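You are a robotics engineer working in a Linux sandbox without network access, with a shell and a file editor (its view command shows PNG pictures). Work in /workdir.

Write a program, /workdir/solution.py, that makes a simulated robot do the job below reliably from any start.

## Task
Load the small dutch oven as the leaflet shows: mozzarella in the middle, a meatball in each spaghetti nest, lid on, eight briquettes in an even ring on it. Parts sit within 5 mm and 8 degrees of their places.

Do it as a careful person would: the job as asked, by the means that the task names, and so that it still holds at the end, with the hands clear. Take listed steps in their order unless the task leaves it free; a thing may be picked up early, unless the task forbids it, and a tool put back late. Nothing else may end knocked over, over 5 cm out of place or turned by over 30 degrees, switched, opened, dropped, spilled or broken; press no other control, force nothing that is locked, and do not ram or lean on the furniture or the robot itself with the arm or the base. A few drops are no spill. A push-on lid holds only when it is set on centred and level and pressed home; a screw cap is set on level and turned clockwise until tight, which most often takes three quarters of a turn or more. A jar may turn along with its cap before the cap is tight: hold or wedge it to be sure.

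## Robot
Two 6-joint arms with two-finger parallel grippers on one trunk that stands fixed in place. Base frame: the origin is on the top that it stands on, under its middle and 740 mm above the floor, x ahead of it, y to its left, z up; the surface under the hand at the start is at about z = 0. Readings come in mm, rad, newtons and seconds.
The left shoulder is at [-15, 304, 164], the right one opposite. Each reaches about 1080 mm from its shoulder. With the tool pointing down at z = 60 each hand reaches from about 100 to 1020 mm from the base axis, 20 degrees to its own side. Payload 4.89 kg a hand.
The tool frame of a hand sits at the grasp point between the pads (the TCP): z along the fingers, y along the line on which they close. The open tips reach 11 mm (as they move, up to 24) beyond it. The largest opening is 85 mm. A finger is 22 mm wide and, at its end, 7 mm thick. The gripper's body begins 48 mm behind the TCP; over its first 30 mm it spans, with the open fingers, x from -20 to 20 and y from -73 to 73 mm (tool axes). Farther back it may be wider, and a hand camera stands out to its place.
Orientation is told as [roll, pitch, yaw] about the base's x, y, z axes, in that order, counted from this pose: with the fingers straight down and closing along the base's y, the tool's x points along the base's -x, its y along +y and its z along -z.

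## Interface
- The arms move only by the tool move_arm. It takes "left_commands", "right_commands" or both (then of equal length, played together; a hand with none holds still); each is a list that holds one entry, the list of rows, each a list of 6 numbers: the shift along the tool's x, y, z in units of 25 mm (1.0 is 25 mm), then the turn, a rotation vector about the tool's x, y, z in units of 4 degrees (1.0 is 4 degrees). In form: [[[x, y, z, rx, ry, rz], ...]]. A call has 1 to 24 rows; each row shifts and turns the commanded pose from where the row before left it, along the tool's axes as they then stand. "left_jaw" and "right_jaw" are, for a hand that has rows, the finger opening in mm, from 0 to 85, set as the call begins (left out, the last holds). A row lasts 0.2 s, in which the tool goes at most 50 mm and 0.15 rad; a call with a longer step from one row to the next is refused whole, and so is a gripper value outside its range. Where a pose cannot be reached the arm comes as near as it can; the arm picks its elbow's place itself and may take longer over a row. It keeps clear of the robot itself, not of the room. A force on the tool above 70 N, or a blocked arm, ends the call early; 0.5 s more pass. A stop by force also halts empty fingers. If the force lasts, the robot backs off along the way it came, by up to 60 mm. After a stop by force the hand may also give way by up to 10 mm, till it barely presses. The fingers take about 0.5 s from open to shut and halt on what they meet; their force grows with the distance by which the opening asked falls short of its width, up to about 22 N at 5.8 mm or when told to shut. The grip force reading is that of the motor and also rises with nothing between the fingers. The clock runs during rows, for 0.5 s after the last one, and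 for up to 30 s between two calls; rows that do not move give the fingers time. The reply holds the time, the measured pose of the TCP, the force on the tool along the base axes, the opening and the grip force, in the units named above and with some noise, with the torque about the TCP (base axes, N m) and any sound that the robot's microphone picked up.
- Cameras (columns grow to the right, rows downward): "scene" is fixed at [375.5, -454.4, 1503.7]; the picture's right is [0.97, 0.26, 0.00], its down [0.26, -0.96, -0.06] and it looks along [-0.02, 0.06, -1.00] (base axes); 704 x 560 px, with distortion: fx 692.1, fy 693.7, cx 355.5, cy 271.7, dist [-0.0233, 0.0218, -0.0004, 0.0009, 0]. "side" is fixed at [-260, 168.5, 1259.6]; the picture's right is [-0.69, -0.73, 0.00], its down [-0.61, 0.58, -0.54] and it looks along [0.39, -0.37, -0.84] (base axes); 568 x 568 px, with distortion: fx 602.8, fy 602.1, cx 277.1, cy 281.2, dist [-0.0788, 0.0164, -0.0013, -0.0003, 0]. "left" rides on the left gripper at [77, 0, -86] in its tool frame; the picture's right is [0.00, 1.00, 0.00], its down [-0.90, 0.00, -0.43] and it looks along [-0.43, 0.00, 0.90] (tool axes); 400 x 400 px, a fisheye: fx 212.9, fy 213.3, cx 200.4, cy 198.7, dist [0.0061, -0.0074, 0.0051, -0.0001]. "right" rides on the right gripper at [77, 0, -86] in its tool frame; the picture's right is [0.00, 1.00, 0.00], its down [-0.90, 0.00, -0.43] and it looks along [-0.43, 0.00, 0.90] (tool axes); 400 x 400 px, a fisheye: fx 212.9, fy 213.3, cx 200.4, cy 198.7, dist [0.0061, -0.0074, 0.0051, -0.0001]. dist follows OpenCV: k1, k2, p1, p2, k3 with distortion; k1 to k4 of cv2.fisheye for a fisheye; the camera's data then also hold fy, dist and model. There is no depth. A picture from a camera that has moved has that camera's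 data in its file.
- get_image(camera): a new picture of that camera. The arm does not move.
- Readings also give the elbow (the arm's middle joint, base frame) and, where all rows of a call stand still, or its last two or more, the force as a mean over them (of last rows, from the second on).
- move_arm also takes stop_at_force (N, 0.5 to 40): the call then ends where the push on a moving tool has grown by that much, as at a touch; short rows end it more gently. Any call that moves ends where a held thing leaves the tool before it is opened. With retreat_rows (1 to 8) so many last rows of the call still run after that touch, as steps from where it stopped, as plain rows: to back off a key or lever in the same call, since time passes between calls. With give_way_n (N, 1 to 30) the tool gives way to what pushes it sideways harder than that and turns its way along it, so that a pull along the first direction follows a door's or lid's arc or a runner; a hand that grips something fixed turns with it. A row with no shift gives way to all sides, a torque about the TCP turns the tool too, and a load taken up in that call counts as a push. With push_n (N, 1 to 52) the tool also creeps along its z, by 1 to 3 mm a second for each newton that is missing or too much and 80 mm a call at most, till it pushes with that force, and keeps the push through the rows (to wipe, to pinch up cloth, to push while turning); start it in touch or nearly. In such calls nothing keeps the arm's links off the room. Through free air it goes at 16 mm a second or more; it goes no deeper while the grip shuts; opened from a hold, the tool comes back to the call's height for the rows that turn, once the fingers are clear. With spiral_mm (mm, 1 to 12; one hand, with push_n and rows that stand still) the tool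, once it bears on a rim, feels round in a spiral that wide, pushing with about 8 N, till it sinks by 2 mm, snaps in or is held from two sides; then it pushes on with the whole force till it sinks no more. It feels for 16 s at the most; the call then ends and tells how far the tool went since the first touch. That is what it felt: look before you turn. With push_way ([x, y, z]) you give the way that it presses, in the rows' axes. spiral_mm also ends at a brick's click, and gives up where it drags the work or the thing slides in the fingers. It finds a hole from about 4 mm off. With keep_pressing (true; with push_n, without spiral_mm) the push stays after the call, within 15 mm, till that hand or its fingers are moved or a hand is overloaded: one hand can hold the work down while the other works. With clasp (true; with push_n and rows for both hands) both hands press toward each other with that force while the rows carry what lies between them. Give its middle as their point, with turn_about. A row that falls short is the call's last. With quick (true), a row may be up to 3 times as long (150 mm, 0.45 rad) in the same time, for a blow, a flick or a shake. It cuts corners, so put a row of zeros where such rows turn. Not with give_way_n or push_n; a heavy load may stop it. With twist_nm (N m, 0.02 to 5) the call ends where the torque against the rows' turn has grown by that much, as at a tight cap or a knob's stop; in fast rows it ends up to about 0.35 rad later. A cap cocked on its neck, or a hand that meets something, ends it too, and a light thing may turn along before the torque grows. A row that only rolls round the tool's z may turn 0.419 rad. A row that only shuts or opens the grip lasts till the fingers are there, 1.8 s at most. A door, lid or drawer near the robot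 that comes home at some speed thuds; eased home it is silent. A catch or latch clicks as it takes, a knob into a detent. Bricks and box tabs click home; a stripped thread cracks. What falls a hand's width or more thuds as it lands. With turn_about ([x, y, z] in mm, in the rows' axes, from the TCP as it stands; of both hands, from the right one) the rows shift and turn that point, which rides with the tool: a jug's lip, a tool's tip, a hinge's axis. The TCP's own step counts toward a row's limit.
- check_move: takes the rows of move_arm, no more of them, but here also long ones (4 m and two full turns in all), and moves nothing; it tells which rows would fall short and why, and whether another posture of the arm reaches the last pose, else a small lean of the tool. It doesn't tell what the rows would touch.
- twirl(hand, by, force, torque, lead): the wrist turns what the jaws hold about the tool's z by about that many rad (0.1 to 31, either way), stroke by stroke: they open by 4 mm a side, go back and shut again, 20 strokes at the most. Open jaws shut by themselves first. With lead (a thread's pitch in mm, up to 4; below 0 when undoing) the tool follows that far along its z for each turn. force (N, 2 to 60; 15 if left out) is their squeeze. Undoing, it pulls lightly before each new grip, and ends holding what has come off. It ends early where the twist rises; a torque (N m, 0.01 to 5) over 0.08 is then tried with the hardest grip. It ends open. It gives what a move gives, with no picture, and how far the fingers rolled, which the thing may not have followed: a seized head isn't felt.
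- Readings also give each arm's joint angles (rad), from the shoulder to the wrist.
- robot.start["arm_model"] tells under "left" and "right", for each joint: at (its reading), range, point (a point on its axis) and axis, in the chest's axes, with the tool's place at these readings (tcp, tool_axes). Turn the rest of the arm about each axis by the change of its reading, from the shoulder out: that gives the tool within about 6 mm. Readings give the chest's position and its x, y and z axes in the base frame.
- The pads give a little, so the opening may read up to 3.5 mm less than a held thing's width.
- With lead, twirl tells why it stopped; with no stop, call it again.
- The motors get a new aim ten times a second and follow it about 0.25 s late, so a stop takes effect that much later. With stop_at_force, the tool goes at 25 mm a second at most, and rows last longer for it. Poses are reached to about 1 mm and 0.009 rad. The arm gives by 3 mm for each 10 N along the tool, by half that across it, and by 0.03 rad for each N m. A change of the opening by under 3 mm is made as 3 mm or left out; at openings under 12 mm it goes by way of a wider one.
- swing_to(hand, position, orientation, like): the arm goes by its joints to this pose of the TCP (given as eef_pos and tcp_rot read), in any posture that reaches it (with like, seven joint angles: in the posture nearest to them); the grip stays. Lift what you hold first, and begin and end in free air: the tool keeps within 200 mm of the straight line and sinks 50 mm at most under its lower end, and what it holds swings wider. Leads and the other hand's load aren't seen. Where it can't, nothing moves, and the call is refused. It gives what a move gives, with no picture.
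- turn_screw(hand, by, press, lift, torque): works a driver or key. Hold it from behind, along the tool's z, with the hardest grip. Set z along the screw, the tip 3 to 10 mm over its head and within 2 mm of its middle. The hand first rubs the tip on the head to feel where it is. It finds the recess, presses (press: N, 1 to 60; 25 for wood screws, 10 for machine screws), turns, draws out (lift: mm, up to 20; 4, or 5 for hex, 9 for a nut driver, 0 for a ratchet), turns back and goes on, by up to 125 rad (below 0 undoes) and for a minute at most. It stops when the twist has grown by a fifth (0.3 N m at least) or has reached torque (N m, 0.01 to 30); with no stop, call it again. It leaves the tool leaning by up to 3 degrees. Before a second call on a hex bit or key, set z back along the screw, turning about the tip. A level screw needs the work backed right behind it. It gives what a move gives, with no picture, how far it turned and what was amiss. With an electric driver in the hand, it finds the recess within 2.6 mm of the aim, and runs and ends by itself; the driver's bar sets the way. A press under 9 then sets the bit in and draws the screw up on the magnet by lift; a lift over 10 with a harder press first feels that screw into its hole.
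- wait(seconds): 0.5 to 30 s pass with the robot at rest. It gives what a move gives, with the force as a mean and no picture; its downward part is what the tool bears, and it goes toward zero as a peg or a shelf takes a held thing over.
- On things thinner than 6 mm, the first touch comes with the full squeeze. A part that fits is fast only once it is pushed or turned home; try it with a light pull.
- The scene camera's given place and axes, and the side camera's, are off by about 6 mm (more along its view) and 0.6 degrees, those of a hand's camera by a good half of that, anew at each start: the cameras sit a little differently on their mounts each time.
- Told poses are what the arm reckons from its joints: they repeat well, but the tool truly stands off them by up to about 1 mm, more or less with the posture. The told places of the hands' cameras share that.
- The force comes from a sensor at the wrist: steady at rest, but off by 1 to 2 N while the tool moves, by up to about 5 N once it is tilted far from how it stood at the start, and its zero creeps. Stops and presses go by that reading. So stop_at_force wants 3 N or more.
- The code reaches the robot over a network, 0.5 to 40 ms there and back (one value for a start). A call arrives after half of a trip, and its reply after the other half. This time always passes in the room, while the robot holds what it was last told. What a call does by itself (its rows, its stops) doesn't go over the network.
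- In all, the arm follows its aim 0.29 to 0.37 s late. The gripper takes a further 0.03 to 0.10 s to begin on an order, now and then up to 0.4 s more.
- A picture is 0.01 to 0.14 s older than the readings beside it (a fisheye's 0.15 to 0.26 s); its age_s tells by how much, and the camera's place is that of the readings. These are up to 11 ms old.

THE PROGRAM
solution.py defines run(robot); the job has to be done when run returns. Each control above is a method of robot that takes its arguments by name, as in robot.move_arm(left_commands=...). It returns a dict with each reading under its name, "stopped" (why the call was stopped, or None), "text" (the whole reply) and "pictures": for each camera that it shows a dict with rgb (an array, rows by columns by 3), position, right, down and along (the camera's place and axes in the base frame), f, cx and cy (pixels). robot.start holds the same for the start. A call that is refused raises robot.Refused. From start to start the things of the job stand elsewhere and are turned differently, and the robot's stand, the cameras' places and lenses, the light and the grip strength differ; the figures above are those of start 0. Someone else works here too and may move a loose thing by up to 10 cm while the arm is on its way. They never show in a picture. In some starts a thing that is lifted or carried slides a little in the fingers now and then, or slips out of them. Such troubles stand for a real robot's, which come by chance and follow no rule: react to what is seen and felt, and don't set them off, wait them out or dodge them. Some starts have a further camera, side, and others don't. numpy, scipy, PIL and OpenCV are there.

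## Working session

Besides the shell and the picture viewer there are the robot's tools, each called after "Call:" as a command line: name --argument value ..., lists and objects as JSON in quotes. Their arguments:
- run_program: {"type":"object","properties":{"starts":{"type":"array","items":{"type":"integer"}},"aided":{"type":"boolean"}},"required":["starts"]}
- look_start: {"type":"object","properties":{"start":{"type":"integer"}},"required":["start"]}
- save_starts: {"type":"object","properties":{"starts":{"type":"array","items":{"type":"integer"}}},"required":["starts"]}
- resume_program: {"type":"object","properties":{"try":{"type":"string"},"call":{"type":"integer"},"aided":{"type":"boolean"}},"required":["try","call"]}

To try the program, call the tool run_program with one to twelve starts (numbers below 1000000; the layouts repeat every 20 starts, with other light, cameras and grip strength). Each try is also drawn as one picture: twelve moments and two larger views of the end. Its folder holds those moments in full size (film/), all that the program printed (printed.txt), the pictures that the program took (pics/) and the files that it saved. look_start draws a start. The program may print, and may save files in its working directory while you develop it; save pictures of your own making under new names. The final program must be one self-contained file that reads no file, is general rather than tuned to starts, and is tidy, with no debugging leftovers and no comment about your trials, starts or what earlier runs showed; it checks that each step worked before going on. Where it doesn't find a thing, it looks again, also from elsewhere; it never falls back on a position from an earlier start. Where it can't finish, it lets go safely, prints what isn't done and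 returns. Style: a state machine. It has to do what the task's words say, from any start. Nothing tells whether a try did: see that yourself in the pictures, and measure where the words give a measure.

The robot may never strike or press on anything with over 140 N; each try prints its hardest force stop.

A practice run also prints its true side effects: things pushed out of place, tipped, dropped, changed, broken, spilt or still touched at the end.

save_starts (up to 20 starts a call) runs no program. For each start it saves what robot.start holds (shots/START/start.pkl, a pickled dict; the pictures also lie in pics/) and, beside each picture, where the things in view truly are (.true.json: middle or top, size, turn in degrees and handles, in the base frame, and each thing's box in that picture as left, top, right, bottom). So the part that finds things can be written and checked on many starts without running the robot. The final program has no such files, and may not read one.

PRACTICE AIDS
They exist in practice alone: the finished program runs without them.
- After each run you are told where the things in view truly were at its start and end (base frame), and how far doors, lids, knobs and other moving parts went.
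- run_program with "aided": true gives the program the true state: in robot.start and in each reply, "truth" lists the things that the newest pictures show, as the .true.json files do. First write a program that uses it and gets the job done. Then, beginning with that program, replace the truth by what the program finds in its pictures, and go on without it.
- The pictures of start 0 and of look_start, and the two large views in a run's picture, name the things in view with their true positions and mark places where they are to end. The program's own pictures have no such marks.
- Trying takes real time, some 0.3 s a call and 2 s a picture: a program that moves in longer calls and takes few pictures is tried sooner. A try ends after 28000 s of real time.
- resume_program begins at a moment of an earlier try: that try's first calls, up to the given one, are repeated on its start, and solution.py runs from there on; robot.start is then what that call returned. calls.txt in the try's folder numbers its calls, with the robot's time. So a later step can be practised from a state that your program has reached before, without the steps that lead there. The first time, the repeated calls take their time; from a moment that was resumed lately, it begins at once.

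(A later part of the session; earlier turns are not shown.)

View /workdir/pics/sheet0.png

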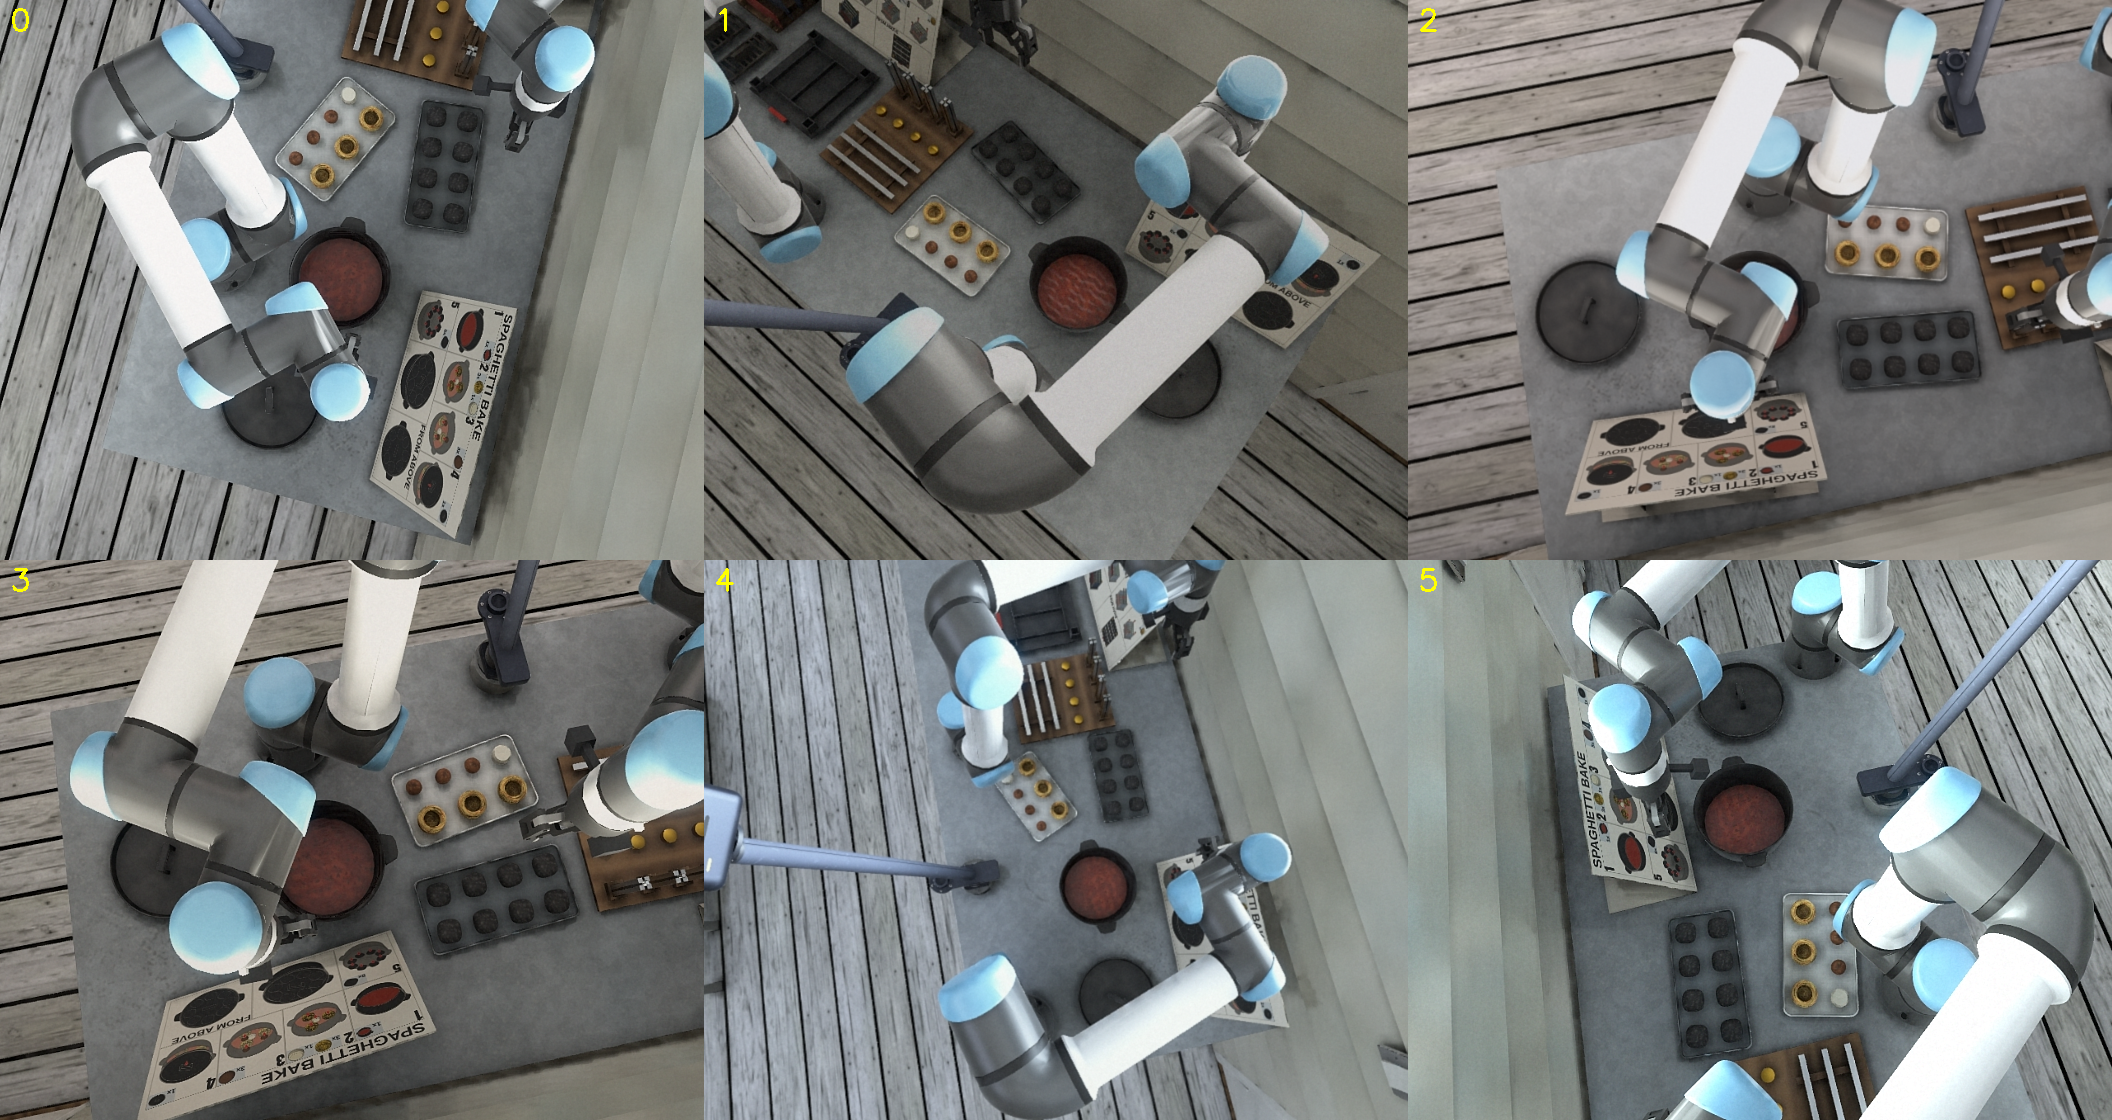

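View /workdir/pics/sheet1.png

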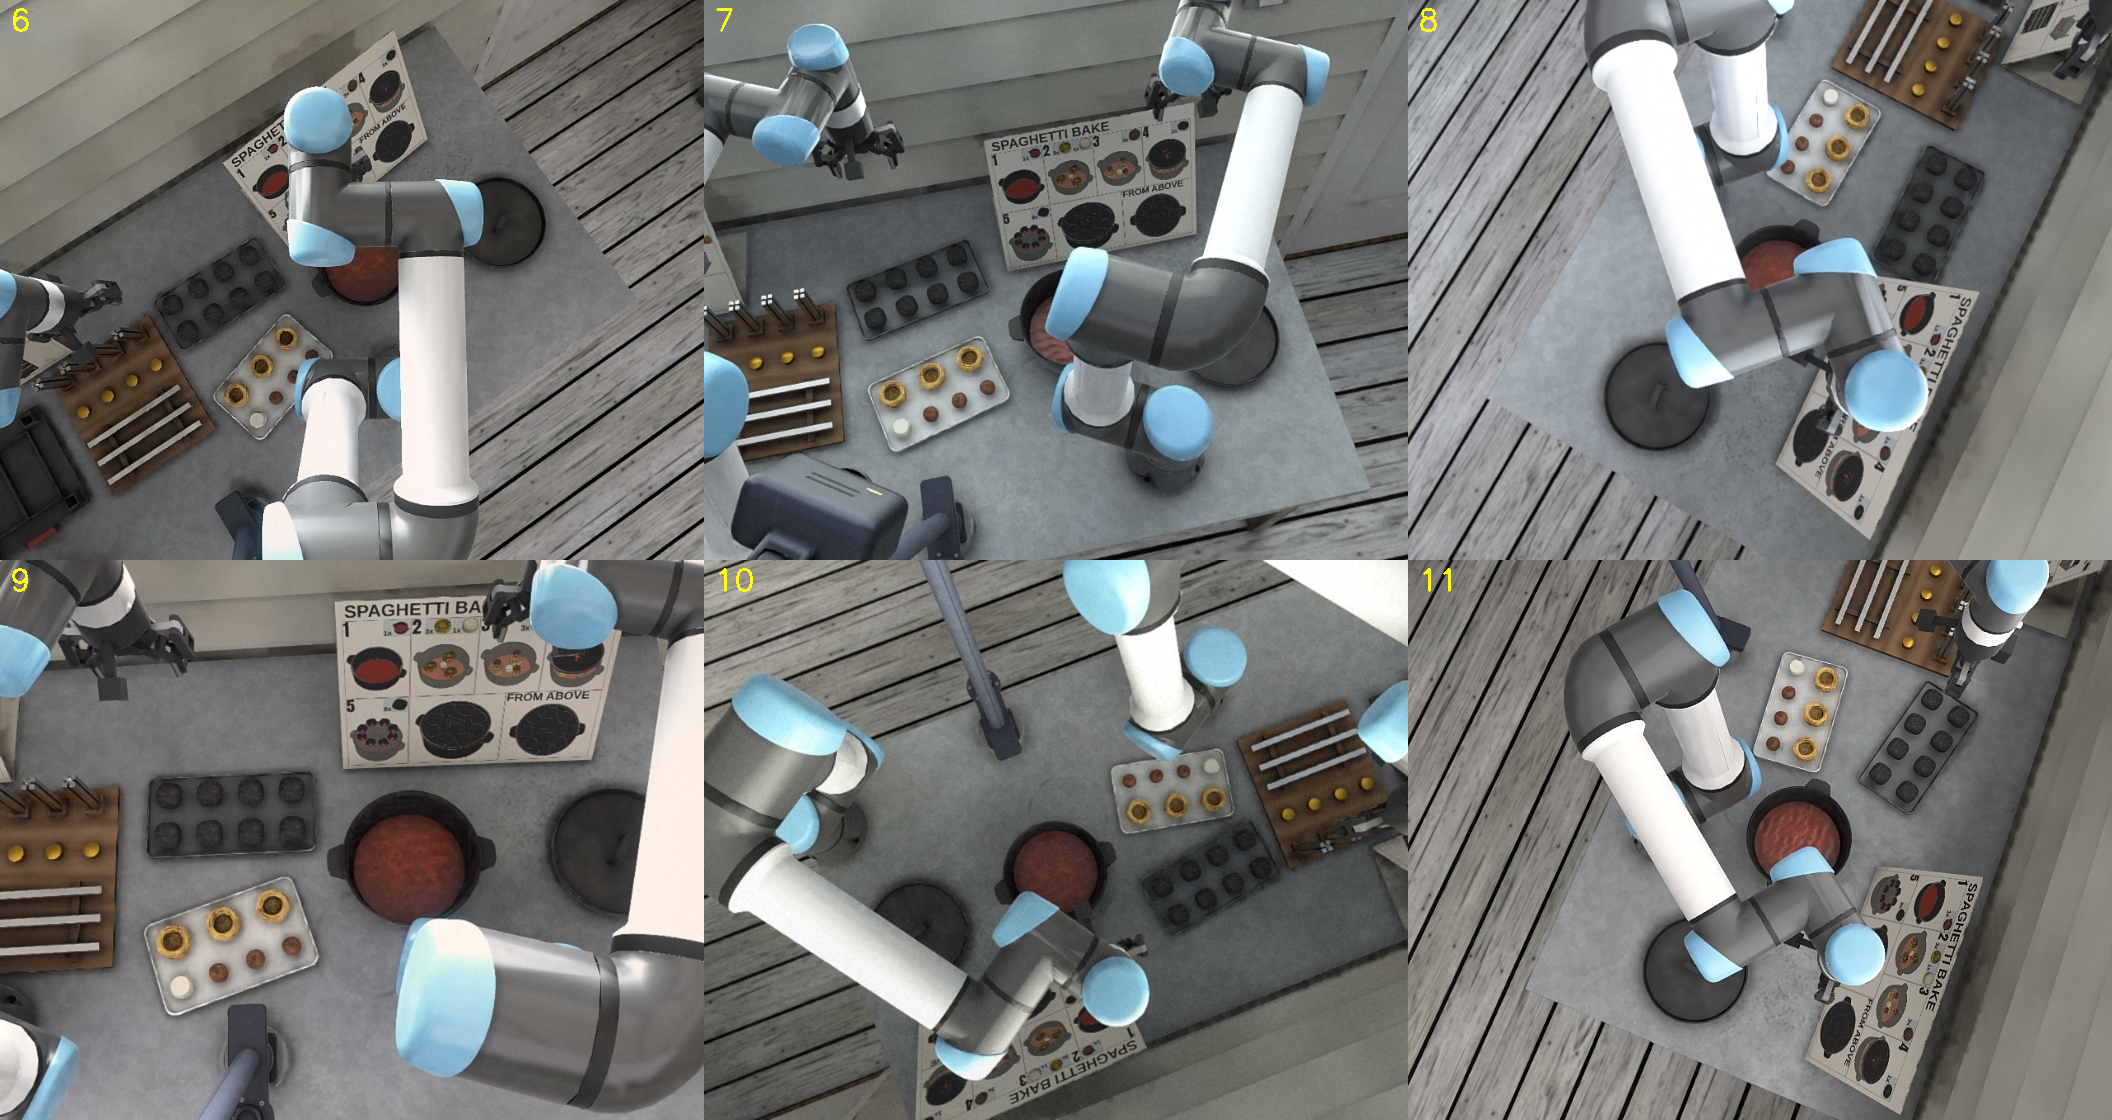

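View /workdir/pics/sheet2.png

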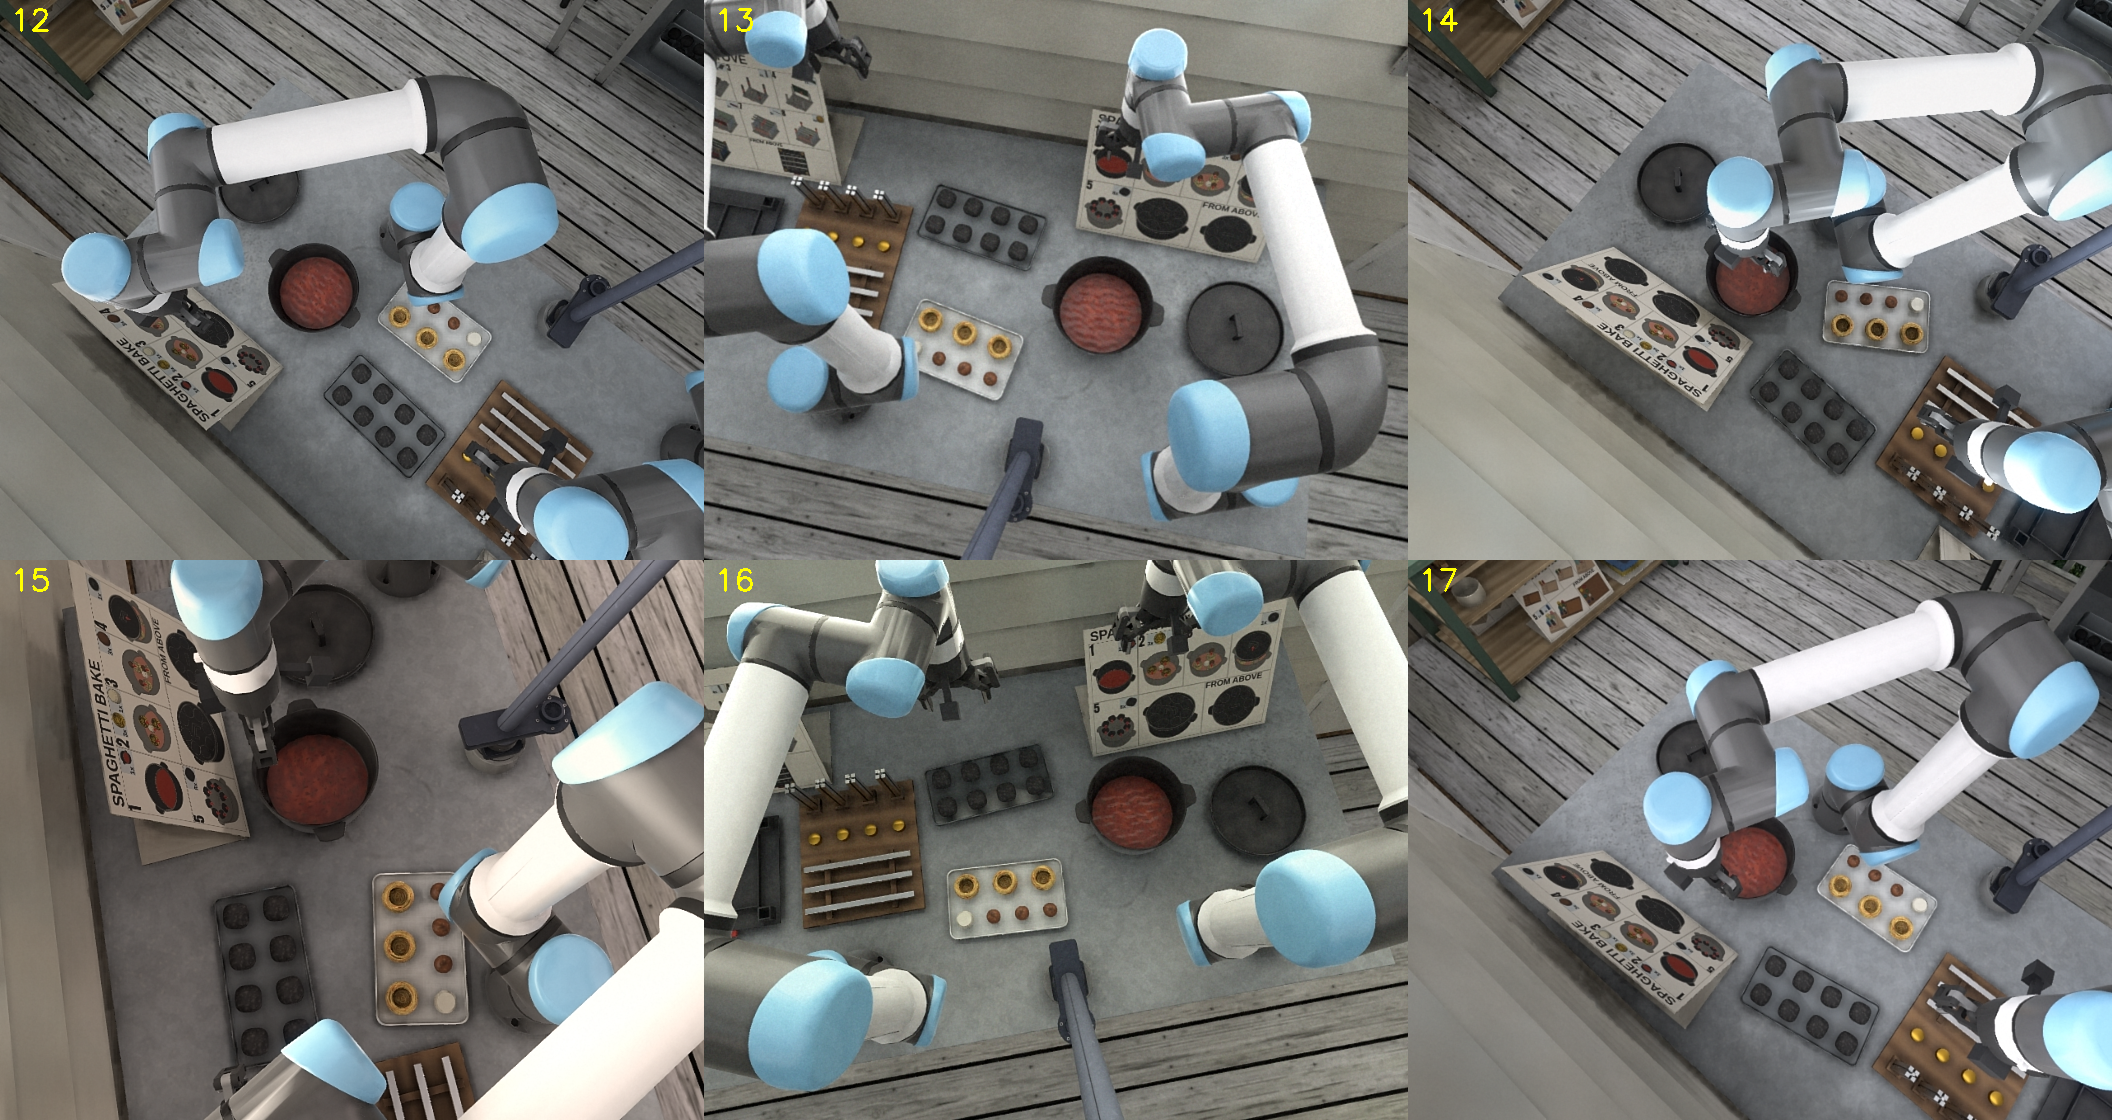

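```bash
cd /workdir; python3 -c "
import json,glob,numpy as np
names=set()
for s in range(20):
    T={}
    for f in glob.glob(f'shots/{s}/pics/*.true.json'):
        for t in json.load(open(f))['things']:
            T[(t['name'],tuple(t['centre']))]=t
            names.add(t['name'])
    by={}
    for (n,c),t in T.items(): by.setdefault(n,[]).append(t)
    print(s, '; '.join(f\"{n.split()[-1]} x{len(v)} {np.mean([t['centre'] for t in v],0).round().astype(int).tolist()} {v[0]['size']}\"+(f\" yaw {v[0]['yaw']}\" if 'lid' in n else '') for n,v in sorted(by.items())))
print(names)
"
```

```text
0 meatball x3 [188, -116, 18] [28.0, 30.0, 27.0]; piece x1 [240, -7, 15] [36.0, 36.0, 22.0]; briquette x8 [480, -102, 17] [41.0, 41.0, 26.0]; lid x1 [244, -683, 26] [214.0, 214.0, 51.0] yaw 104.0; nest x3 [265, -118, 17] [54.0, 54.0, 26.0]
1 meatball x3 [200, 25, 18] [28.0, 30.0, 27.0]; piece x1 [195, 145, 15] [36.0, 36.0, 22.0]; briquette x8 [495, 50, 17] [41.0, 41.0, 26.0]; lid x1 [321, -518, 26] [214.0, 214.0, 51.0] yaw 98.0; nest x3 [269, 58, 17] [54.0, 54.0, 26.0]
2 meatball x3 [192, -221, 18] [28.0, 30.0, 27.0]; piece x1 [225, -105, 15] [36.0, 36.0, 22.0]; briquette x8 [460, -211, 17] [41.0, 41.0, 26.0]; lid x1 [259, -828, 26] [214.0, 214.0, 51.0] yaw 150.0; nest x3 [268, -211, 17] [54.0, 54.0, 26.0]
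3 meatball x3 [197, -152, 18] [28.0, 30.0, 27.0]; piece x1 [177, -33, 15] [36.0, 36.0, 22.0]; briquette x8 [440, -104, 17] [41.0, 41.0, 26.0]; lid x1 [257, -683, 26] [214.0, 214.0, 51.0] yaw 159.0; nest x3 [261, -110, 17] [54.0, 54.0, 26.0]
4 meatball x3 [187, 163, 18] [28.0, 30.0, 27.0]; piece x1 [138, 273, 15] [36.0, 36.0, 22.0]; briquette x8 [469, 218, 17] [41.0, 41.0, 26.0]; lid x1 [316, -404, 26] [214.0, 214.0, 51.0] yaw -39.0; nest x3 [238, 219, 17] [54.0, 54.0, 26.0]
5 meatball x3 [192, 289, 18] [28.0, 30.0, 27.0]; piece x1 [220, 406, 15] [36.0, 36.0, 22.0]; briquette x8 [468, 314, 17] [41.0, 41.0, 26.0]; lid x1 [268, -320, 26] [214.0, 214.0, 51.0] yaw -87.0; nest x3 [267, 302, 17] [54.0, 54.0, 26.0]
6 meatball x3 [200, -231, 18] [28.0, 30.0, 27.0]; piece x1 [167, -115, 15] [36.0, 36.0, 22.0]; briquette x8 [452, -187, 17] [41.0, 41.0, 26.0]; lid x1 [236, -814, 26] [214.0, 214.0, 51.0] yaw 116.0; nest x3 [259, -183, 17] [54.0, 54.0, 26.0]
7 meatball x3 [233, -54, 18] [28.0, 30.0, 27.0]; piece x1 [202, 62, 15] [36.0, 36.0, 22.0]; briquette x8 [496, 0, 17] [41.0, 41.0, 26.0]; lid x1 [261, -602, 26] [214.0, 214.0, 51.0] yaw 69.0; nest x3 [293, -7, 17] [54.0, 54.0, 26.0]
8 meatball x3 [227, -213, 18] [28.0, 30.0, 27.0]; piece x1 [231, -93, 15] [36.0, 36.0, 22.0]; briquette x8 [532, -220, 17] [41.0, 41.0, 26.0]; lid x1 [219, -809, 26] [214.0, 214.0, 51.0] yaw 97.0; nest x3 [298, -186, 17] [54.0, 54.0, 26.0]
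9 meatball x3 [148, -1, 18] [28.0, 30.0, 27.0]; piece x1 [113, 114, 15] [36.0, 36.0, 22.0]; briquette x8 [390, 36, 17] [41.0, 41.0, 26.0]; lid x1 [286, -589, 26] [214.0, 214.0, 51.0] yaw 145.0; nest x3 [206, 48, 17] [54.0, 54.0, 26.0]
10 meatball x3 [210, 279, 18] [28.0, 30.0, 27.0]; piece x1 [233, 396, 15] [36.0, 36.0, 22.0]; briquette x8 [455, 308, 17] [41.0, 41.0, 26.0]; lid x1 [337, -319, 26] [214.0, 214.0, 51.0] yaw -71.0; nest x3 [284, 294, 17] [54.0, 54.0, 26.0]
11 meatball x3 [193, -104, 18] [28.0, 30.0, 27.0]; piece x1 [182, 16, 15] [36.0, 36.0, 22.0]; briquette x8 [491, -50, 17] [41.0, 41.0, 26.0]; lid x1 [226, -663, 26] [214.0, 214.0, 51.0] yaw 171.0; nest x3 [260, -68, 17] [54.0, 54.0, 26.0]
12 meatball x3 [169, -255, 18] [28.0, 30.0, 27.0]; piece x1 [168, -136, 15] [36.0, 36.0, 22.0]; briquette x8 [443, -192, 17] [41.0, 41.0, 26.0]; lid x1 [203, -803, 26] [214.0, 214.0, 51.0] yaw 158.0; nest x3 [239, -224, 17] [54.0, 54.0, 26.0]
13 meatball x3 [154, 166, 18] [28.0, 30.0, 27.0]; piece x1 [175, 284, 15] [36.0, 36.0, 22.0]; briquette x8 [482, 204, 17] [41.0, 41.0, 26.0]; lid x1 [347, -392, 26] [214.0, 214.0, 51.0] yaw 15.0; nest x3 [228, 183, 17] [54.0, 54.0, 26.0]
14 meatball x3 [203, -252, 18] [28.0, 30.0, 27.0]; piece x1 [144, -148, 15] [36.0, 36.0, 22.0]; briquette x8 [490, -206, 17] [41.0, 41.0, 26.0]; lid x1 [236, -800, 26] [214.0, 214.0, 51.0] yaw 38.0; nest x3 [249, -191, 17] [54.0, 54.0, 26.0]
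15 meatball x3 [180, 293, 18] [28.0, 30.0, 27.0]; piece x1 [206, 410, 15] [36.0, 36.0, 22.0]; briquette x8 [478, 299, 17] [41.0, 41.0, 26.0]; lid x1 [259, -297, 26] [214.0, 214.0, 51.0] yaw 97.0; nest x3 [255, 308, 17] [54.0, 54.0, 26.0]
16 meatball x3 [152, 72, 18] [28.0, 30.0, 27.0]; piece x1 [159, 192, 15] [36.0, 36.0, 22.0]; briquette x8 [459, 103, 17] [41.0, 41.0, 26.0]; lid x1 [290, -481, 26] [214.0, 214.0, 51.0] yaw -159.0; nest x3 [224, 98, 17] [54.0, 54.0, 26.0]
17 meatball x3 [159, -253, 18] [28.0, 30.0, 27.0]; piece x1 [153, -133, 15] [36.0, 36.0, 22.0]; briquette x8 [482, -200, 17] [41.0, 41.0, 26.0]; lid x1 [183, -797, 26] [214.0, 214.0, 51.0] yaw 161.0; nest x3 [228, -220, 17] [54.0, 54.0, 26.0]
18 meatball x3 [221, 153, 18] [28.0, 30.0, 27.0]; piece x1 [235, 273, 15] [36.0, 36.0, 22.0]; briquette x8 [486, 204, 17] [41.0, 41.0, 26.0]; lid x1 [306, -376, 26] [214.0, 214.0, 51.0] yaw 106.0; nest x3 [294, 175, 17] [54.0, 54.0, 26.0]
19 meatball x3 [202, 167, 18] [28.0, 30.0, 27.0]; piece x1 [185, 286, 15] [36.0, 36.0, 22.0]; briquette x8 [451, 186, 17] [41.0, 41.0, 26.0]; lid x1 [348, -413, 26] [214.0, 214.0, 51.0] yaw -116.0; nest x3 [267, 207, 17] [54.0, 54.0, 26.0]
{'quick-light briquette', 'mozzarella piece', 'small oven lid', 'frozen meatball', 'spaghetti nest'}
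```

```bash
cd /workdir; python3 -c "
import cv2,numpy as np
im=cv2.imread('shots/9/pics/000_scene.png')[10:220,320:640]
a=cv2.resize(im,None,fx=4,fy=4,interpolation=cv2.INTER_CUBIC)
cv2.imwrite('pics/leaf9.png',a)
"
```

```text
(no output)
```

View /workdir/pics/leaf9.png

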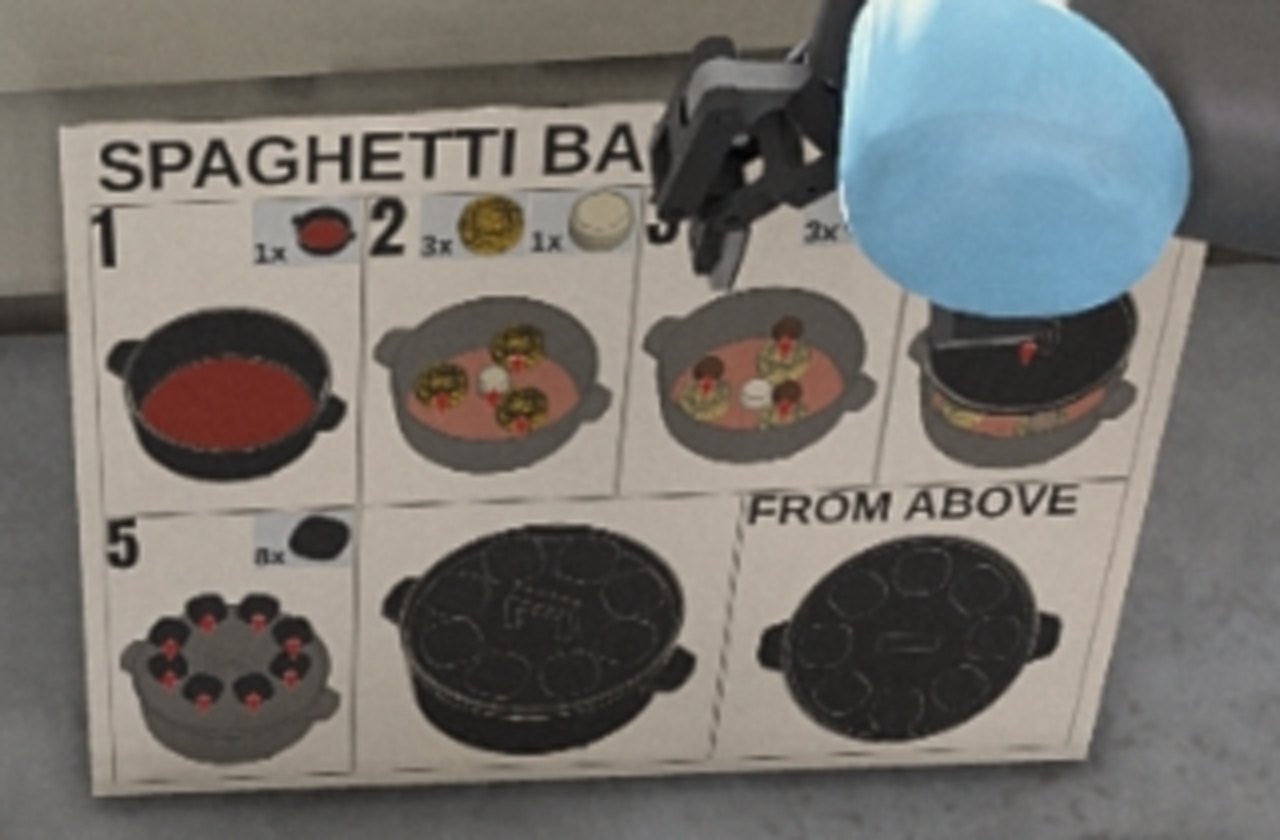

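Call:
look_start --start 9

```text
time_s: 0.0
left_eef_pos: [467.2, 84.7, 360.6]
left_tcp_rot: [0.0, -0.002, 0.0]
left_contact_force: [0.0, 0.0, 0.0]
left_torque: [0.0, 0.0, 0.0]
left_gripper_width: 85.1
left_grasp_force: 0.1
left_joint angles: [0.433, 0.044, 0.0, 1.492, 1.536, 1.571, 0.433]
left_elbow: [73.1, 406.1, 588.9]
right_eef_pos: [495.8, -411.0, 349.7]
right_tcp_rot: [-0.002, 0.0, 0.002]
right_contact_force: [0.0, 0.0, 0.0]
right_torque: [0.0, 0.0, 0.0]
right_gripper_width: 85.1
right_grasp_force: 0.1
right_joint angles: [-0.291, -0.183, 0.0, 1.73, 1.546, 1.573, -0.293]
right_elbow: [-12.0, -390.9, 582.2]
chest position: [0.1, -0.1, 164.0]
chest axes: [[1.0, 0.0004, 0.0], [-0.0004, 1.0, 0.0], [0.0, 0.0, 1.0]]
pictures: runs/002_start9/pics/000_scene.png, runs/002_start9/pics/000_right.png, runs/002_start9/pics/000_left.png, runs/002_start9/pics/000_side.png
```

View /workdir/runs/002_start9/pics/000_scene.png

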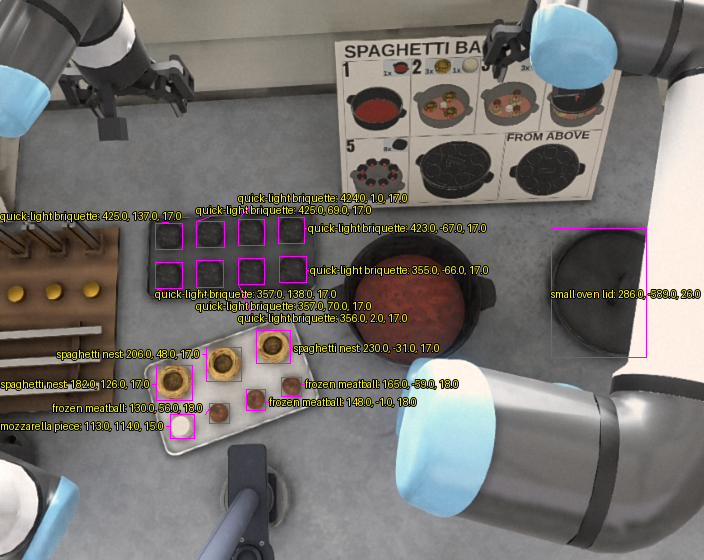

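```bash
mkdir -p /workdir/dev; cd /workdir/dev; cat > geo.py <<'EOF'
import json, pickle, numpy as np, cv2
from scipy.spatial.transform import Rotation as Rot
R0 = np.diag([-1., 1., -1.])
def rpy2R(rpy): return Rot.from_euler('xyz', rpy).as_matrix() @ R0
class Cam:
    def __init__(s, d, rgb=None):
        s.p = np.array(d['position'], float)
        R = np.array([d['right'], d['down'], d['along']], float).T
        u, _, vt = np.linalg.svd(R); s.R = u @ vt
        s.f = np.array([d['f'], d.get('fy', d['f'])]); s.c = np.array([d['cx'], d['cy']])
        s.k = np.array(d.get('dist', [0]*5), float); s.fish = d.get('model') == 'fisheye'
        s.rgb = d.get('rgb', rgb); s.d = d
    def proj(s, P):
        P = np.asarray(P, float); q = (P - s.p) @ s.R
        if s.fish:
            r = np.hypot(q[..., 0], q[..., 1]) + 1e-9; t = np.arctan2(r, q[..., 2]); t2 = t*t
            td = t*(1 + t2*(s.k[0] + t2*(s.k[1] + t2*(s.k[2] + t2*s.k[3]))))
            xy = q[..., :2]*(td/r)[..., None]
        else:
            x = q[..., 0]/q[..., 2]; y = q[..., 1]/q[..., 2]; r2 = x*x+y*y
            k1, k2, p1, p2, k3 = s.k; g = 1 + r2*(k1 + r2*(k2 + r2*k3))
            xy = np.stack([x*g + 2*p1*x*y + p2*(r2+2*x*x), y*g + p1*(r2+2*y*y) + 2*p2*x*y], -1)
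        return xy*s.f + s.c
    def ray(s, uv):
        xy = (np.asarray(uv, float) - s.c)/s.f
        if s.fish:
            td = np.linalg.norm(xy, axis=-1) + 1e-12; t = td.copy()
            for _ in range(8):
                t2 = t*t; t = td/(1 + t2*(s.k[0] + t2*(s.k[1] + t2*(s.k[2] + t2*s.k[3]))))
            q = np.concatenate([xy*(np.sin(t)/td)[..., None], np.cos(t)[..., None]], -1)
        else:
            x, y = xy[..., 0].copy(), xy[..., 1].copy(); k1, k2, p1, p2, k3 = s.k
            for _ in range(8):
                r2 = x*x+y*y; g = 1 + r2*(k1 + r2*(k2 + r2*k3))
                x, y = (xy[..., 0] - 2*p1*x*y - p2*(r2+2*x*x))/g, (xy[..., 1] - p1*(r2+2*y*y) - 2*p2*x*y)/g
            q = np.stack([x, y, np.ones_like(x)], -1); q /= np.linalg.norm(q, axis=-1, keepdims=True)
        return q @ s.R.T
    def onz(s, uv, z):
        d = s.ray(uv); return s.p + d*((z - s.p[2])/d[..., 2])[..., None]
def loadpic(path):
    return Cam(json.load(open(path[:-4] + '.json')), cv2.imread(path)[:, :, ::-1].copy())
def start(s): return pickle.load(open(f'/workdir/shots/{s}/start.pkl', 'rb'))
def truth(s):
    import glob
    T = {}
    for f in glob.glob(f'/workdir/shots/{s}/pics/*.true.json'):
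        for t in json.load(open(f))['things']: T[(t['name'], tuple(t['centre']))] = t
    return list(T.values())
def tri(obs):
    A = np.zeros((3, 3)); b = np.zeros(3)
    for c, uv in obs:
        d = c.ray(np.array(uv, float)); M = np.eye(3) - np.outer(d, d); A += M; b += M @ c.p
    return np.linalg.solve(A, b)
def topview(c, x0, x1, y0, y1, z, res):
    X, Y = np.meshgrid(np.arange(x1, x0, -res), np.arange(y1, y0, -res), indexing='ij')
    uv = c.proj(np.stack([X, Y, np.full_like(X, z, dtype=float)], -1)).astype(np.float32)
    return cv2.remap(c.rgb, uv[..., 0], uv[..., 1], cv2.INTER_CUBIC)
def save(name, im): cv2.imwrite('/workdir/pics/' + name, np.ascontiguousarray(im[:, :, ::-1]) if im.ndim == 3 else im)
EOF
python3 -c "
from geo import *
d=start(0); a=Cam(d['pictures']['scene']); b=Cam(d['pictures']['side'])
print('TL',tri([(a,(517,308)),(b,(178,137))]))
print('BL',a.onz(np.array([422,291.]),0),'BR',a.onz(np.array([370,480.]),0))
print('pot',a.onz(np.array([340,277.]),80), a.onz(np.array([340,277.]),20))
print('wall',a.onz(np.array([470,543.]),0),a.onz(np.array([600,20.]),0))
"
```

```text
TL [ 648.46334119 -372.17066644  270.96447364]
BL [ 502.25920806 -368.49072401    0.        ] BR [ 495.90610975 -788.16898749    0.        ]
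pot [ 325.01840811 -388.43122381   80.        ] [ 322.89092654 -385.65105483   20.        ]
wall [ 735.78297679 -861.75283246    0.        ] [735.79813775 318.20196194   0.        ]
```

```bash
cd /workdir; cat > dev/explore_head.py <<'EOF'
import numpy as np, json, pickle, time
from scipy.spatial.transform import Rotation as Rot
R0 = np.diag([-1., 1., -1.])
def rpy2R(rpy): return Rot.from_euler('xyz', rpy).as_matrix() @ R0
def D(roll=0, pitch=0, yaw=0): return rpy2R(np.radians([roll, pitch, yaw]))
class Arm:
    def __init__(s, robot, side):
        s.robot, s.side = robot, side; s.take(robot.start); s.p, s.R = s.mp.copy(), s.mR.copy()
    def take(s, r):
        s.r = r; s.mp = np.array(r[s.side + '_eef_pos']); s.mR = rpy2R(r[s.side + '_tcp_rot'])
    def go(s, p, R=None, jaw=None, step=40., astep=0.14, still=0, **kw):
        p = np.array(p, float); R = s.R if R is None else R
        rv = Rot.from_matrix(s.R.T @ R).as_rotvec()
        n = int(max(1, np.ceil(np.linalg.norm(p - s.p)/step), np.ceil(np.linalg.norm(rv)/astep)))
        rows = []
        for i in range(n):
            Ri = s.R @ Rot.from_rotvec(rv*i/n).as_matrix()
            rows.append(list(Ri.T @ (p - s.p)/n/25) + list(np.degrees(rv/n)/4))
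        rows += [[0.]*6]*still
        for i in range(0, len(rows), 24):
            a = {s.side + '_commands': [[[float(v) for v in r] for r in rows[i:i+24]]]}
            if jaw is not None: a[s.side + '_jaw'] = float(jaw)
            r = s.robot.move_arm(**a, **kw); s.take(r)
            if r['stopped']: break
        s.p, s.R = p, R
        e = s.mp - p; ea = np.degrees(Rot.from_matrix(s.mR @ R.T).as_rotvec())
        print('go', p.round(1), 'err', e.round(2), ea.round(2), 'F', r[s.side + '_contact_force'], 'w', r[s.side + '_gripper_width'], r[s.side + '_grasp_force'], 't', r['time_s'], r['stopped'])
        if r['stopped']: s.p, s.R = s.mp.copy(), s.mR.copy()
        return r
EOF
cat dev/explore_head.py > solution.py; cat >> solution.py <<'EOF'
def run(robot):
    print(dir(robot))
    print(json.dumps(robot.start.get('truth'))[:300])
    a = Arm(robot, 'right')
    r = a.go([380, -390, 300], D())
    print(r['text']); print(r.keys(), type(r['pictures']), list(r['pictures']))
    r = robot.get_image(camera='right'); print(r['text'], r.keys(), list(r['pictures']))
    a.go([400, -390, 150], still=2); robot.get_image(camera='right')
    a.go([400, -390, 250], still=2)
    a.go([330, -680, 250], still=2)
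    a.go([330, -680, 120], still=2); robot.get_image(camera='right')
    a.go([330, -680, 300], still=2)
    a.go([380, -580, 320], D(pitch=-61), still=2); robot.get_image(camera='right')
    B = np.array([500., -368, 0]); up = np.array([0.479, 0, 0.877]); ri = np.array([-0.015, -1, 0]); n = np.array([-0.877, 0, 0.479])
    for (u, v) in [(160, 190), (260, 190), (360, 190), (60, 190), (60, 90), (210, 90), (350, 90)]:
        cam = B + u*ri + v*up + n*135
        tcp = cam - a.R @ np.array([77, 0, -86.])
        a.go(tcp, still=2); robot.get_image(camera='right')
    robot.get_image(camera='scene')
    a.go([380, -580, 320], still=2)
EOF
```

```text
(no output)
```

Call:
run_program --starts '[0]' --aided true

```text
start 0: the program ran to its end; ended at 28 s after 27 calls; force stops 0; side effects: none; picture: runs/003_start0/film.png
truly, at the start (base frame, mm): small oven lid middle [244.0, -683.0, 26.0], turned 104.0 degrees; mozzarella piece middle [240.0, -7.0, 15.0], turned 65.0 degrees; spaghetti nest middle [300.0, -44.0, 17.0], turned -115.0 degrees; frozen meatball middle [214.0, -61.0, 18.0], turned -115.0 degrees; spaghetti nest middle [265.0, -118.0, 17.0], turned -45.0 degrees; frozen meatball middle [188.0, -116.0, 18.0], turned -15.0 degrees; spaghetti nest middle [230.0, -193.0, 17.0], turned 25.0 degrees; frozen meatball middle [163.0, -170.0, 18.0], turned 85.0 degrees; quick-light briquette middle [436.0, -4.0, 17.0], turned -83.0 degrees; quick-light briquette middle [443.0, -72.0, 17.0], turned -79.0 degrees; quick-light briquette middle [450.0, -140.0, 17.0], turned -86.0 degrees; quick-light briquette middle [457.0, -207.0, 17.0], turned -89.0 degrees; quick-light briquette middle [504.0, 3.0, 17.0], turned -91.0 degrees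; quick-light briquette middle [511.0, -65.0, 17.0], turned -90.0 degrees; quick-light briquette middle [517.0, -133.0, 17.0], turned -85.0 degrees; quick-light briquette middle [524.0, -200.0, 17.0], turned -91.0 degrees
truly, at the end (base frame, mm): small oven lid middle [244.0, -683.0, 26.0], turned 104.0 degrees; mozzarella piece middle [240.0, -7.0, 15.0], turned 65.0 degrees; spaghetti nest middle [300.0, -44.0, 17.0], turned -115.0 degrees; frozen meatball middle [214.0, -61.0, 18.0], turned -115.0 degrees; spaghetti nest middle [265.0, -118.0, 17.0], turned -45.0 degrees; frozen meatball middle [188.0, -116.0, 18.0], turned -15.0 degrees; spaghetti nest middle [230.0, -193.0, 17.0], turned 25.0 degrees; frozen meatball middle [163.0, -170.0, 18.0], turned 85.0 degrees; quick-light briquette middle [436.0, -4.0, 17.0], turned -83.0 degrees; quick-light briquette middle [443.0, -72.0, 17.0], turned -79.0 degrees; quick-light briquette middle [450.0, -140.0, 17.0], turned -86.0 degrees; quick-light briquette middle [457.0, -207.0, 17.0], turned -89.0 degrees; quick-light briquette middle [504.0, 3.0, 17.0], turned -91.0 degrees; quick-light briquette middle [511.0, -65.0, 17.0], turned -90.0 degrees; quick-light briquette middle [517.0, -133.0, 17.0], turned -85.0 degrees; quick-light briquette middle [524.0, -200.0, 17.0], turned -91.0 degrees
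, -0.49, 0.0, 2.054, 1.567, 1.576, -0.332]
right_elbow: [-126.9, -348.1, 539.0]
right joints allow a turn about the tool's z of: [3.316, -2.618]
chest position: [0.0, -0.1, 163.9]
chest axes: [[1.0, 0.0, 0.0], [0.0, 1.0, 0.0], [0.0, 0.0, 1.0]]
dict_keys(['stopped', 'text', 'time_s', 'left_eef_pos', 'left_tcp_rot', 'left_contact_force', 'left_torque', 'left_gripper_width', 'left_grasp_force', 'left_joint angles', 'left_elbow', 'right_eef_pos', 'right_tcp_rot', 'right_contact_force', 'right_torque', 'right_gripper_width', 'right_grasp_force', 'right_joint angles', 'right_elbow', "right joints allow a turn about the tool's z of", 'chest position', 'chest axes', 'truth', 'pictures']) <class 'dict'> []
taken dict_keys(['stopped', 'text', 'taken', 'truth', 'pictures']) ['right']
go [ 400. -390.  150.] err [-0.6 -0.3  0.2] [-0.11 -0.06 -0.  ] F [-0.2, 0.8, 0.3] w 85.1 0.0 t 3.4 None
go [ 400. -390.  250.] err [-0.5 -0.1  0.1] [-0.11 -0.06 -0.  ] F [-0.5, 0.7, -0.8] w 85.1 0.1 t 5.0 None
go [ 330. -680.  250.] err [20.4 87.  -0.2] [ 0.52 -0.29  0.  ] F [-0.2, 0.7, -0.1] w 85.1 0.1 t 7.0 stopped in row 8 (right hand): the arm was blocked (upper arm on something outside); the commanded pose is now the measured one
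go [ 330. -680.  120.] err [-0.4  0.   0.6] [0. 0. 0.] F [-0.4, 0.7, -0.5] w 85.1 0.0 t 8.7 None
go [ 330. -680.  300.] err [-0.2  0.6  0.7] [0. 0. 0.] F [-0.5, 0.7, -0.7] w 85.1 0.1 t 10.7 None
go [ 380. -580.  320.] err [-24.7 -47.7  -9.9] [ 0.16 29.6   0.17] F [-1.1, 0.1, 0.1] w 85.1 0.1 t 12.4 stopped in row 6 (right hand): the arm was blocked; the commanded pose is now the measured one
go [ 580.7 -527.7  198. ] err [ 0.36  0.26 -0.2 ] [-0.1  -0.11 -0.06] F [-1.0, 0.6, 0.6] w 85.1 0.1 t 14.8 None
go [ 579.2 -627.7  198. ] err [-0.44  0.06  0.1 ] [-0.1  -0.11 -0.06] F [-1.0, 0.8, 0.6] w 85.1 0.1 t 16.4 None
go [ 577.7 -727.7  198. ] err [0.06 0.06 1.3 ] [-0.2  -0.11 -0.12] F [-1.3, 0.6, -0.1] w 85.1 0.1 t 18.0 None
go [ 582.2 -427.7  198. ] err [0.66 0.36 0.5 ] [-0.1  -0.11 -0.06] F [-1.1, 0.2, 0.6] w 85.1 0.0 t 20.6 None
go [ 534.3 -427.7  110.3] err [ 0.26 -0.54  0.8 ] [-0.1  -0.11 -0.06] F [-0.8, 0.4, 0.5] w 85.1 0.0 t 22.2 None
go [ 532.1 -577.7  110.3] err [ 0.71 -0.34  0.9 ] [-0.1  -0.11 -0.06] F [-1.2, 0.5, 0.7] w 85.1 0.1 t 23.9 None
go [ 530.  -717.7  110.3] err [-0.29  0.26  1.1 ] [-0.1  -0.11 -0.06] F [-1.0, 0.8, 0.3] w 85.1 0.0 t 25.8 None
go [ 380. -580.  320.] err [1.  0.5 0.7] [-0.2  -0.11 -0.12] F [-1.1, 0.1, 0.3] w 85.1 0.1 t 28.4 None
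```

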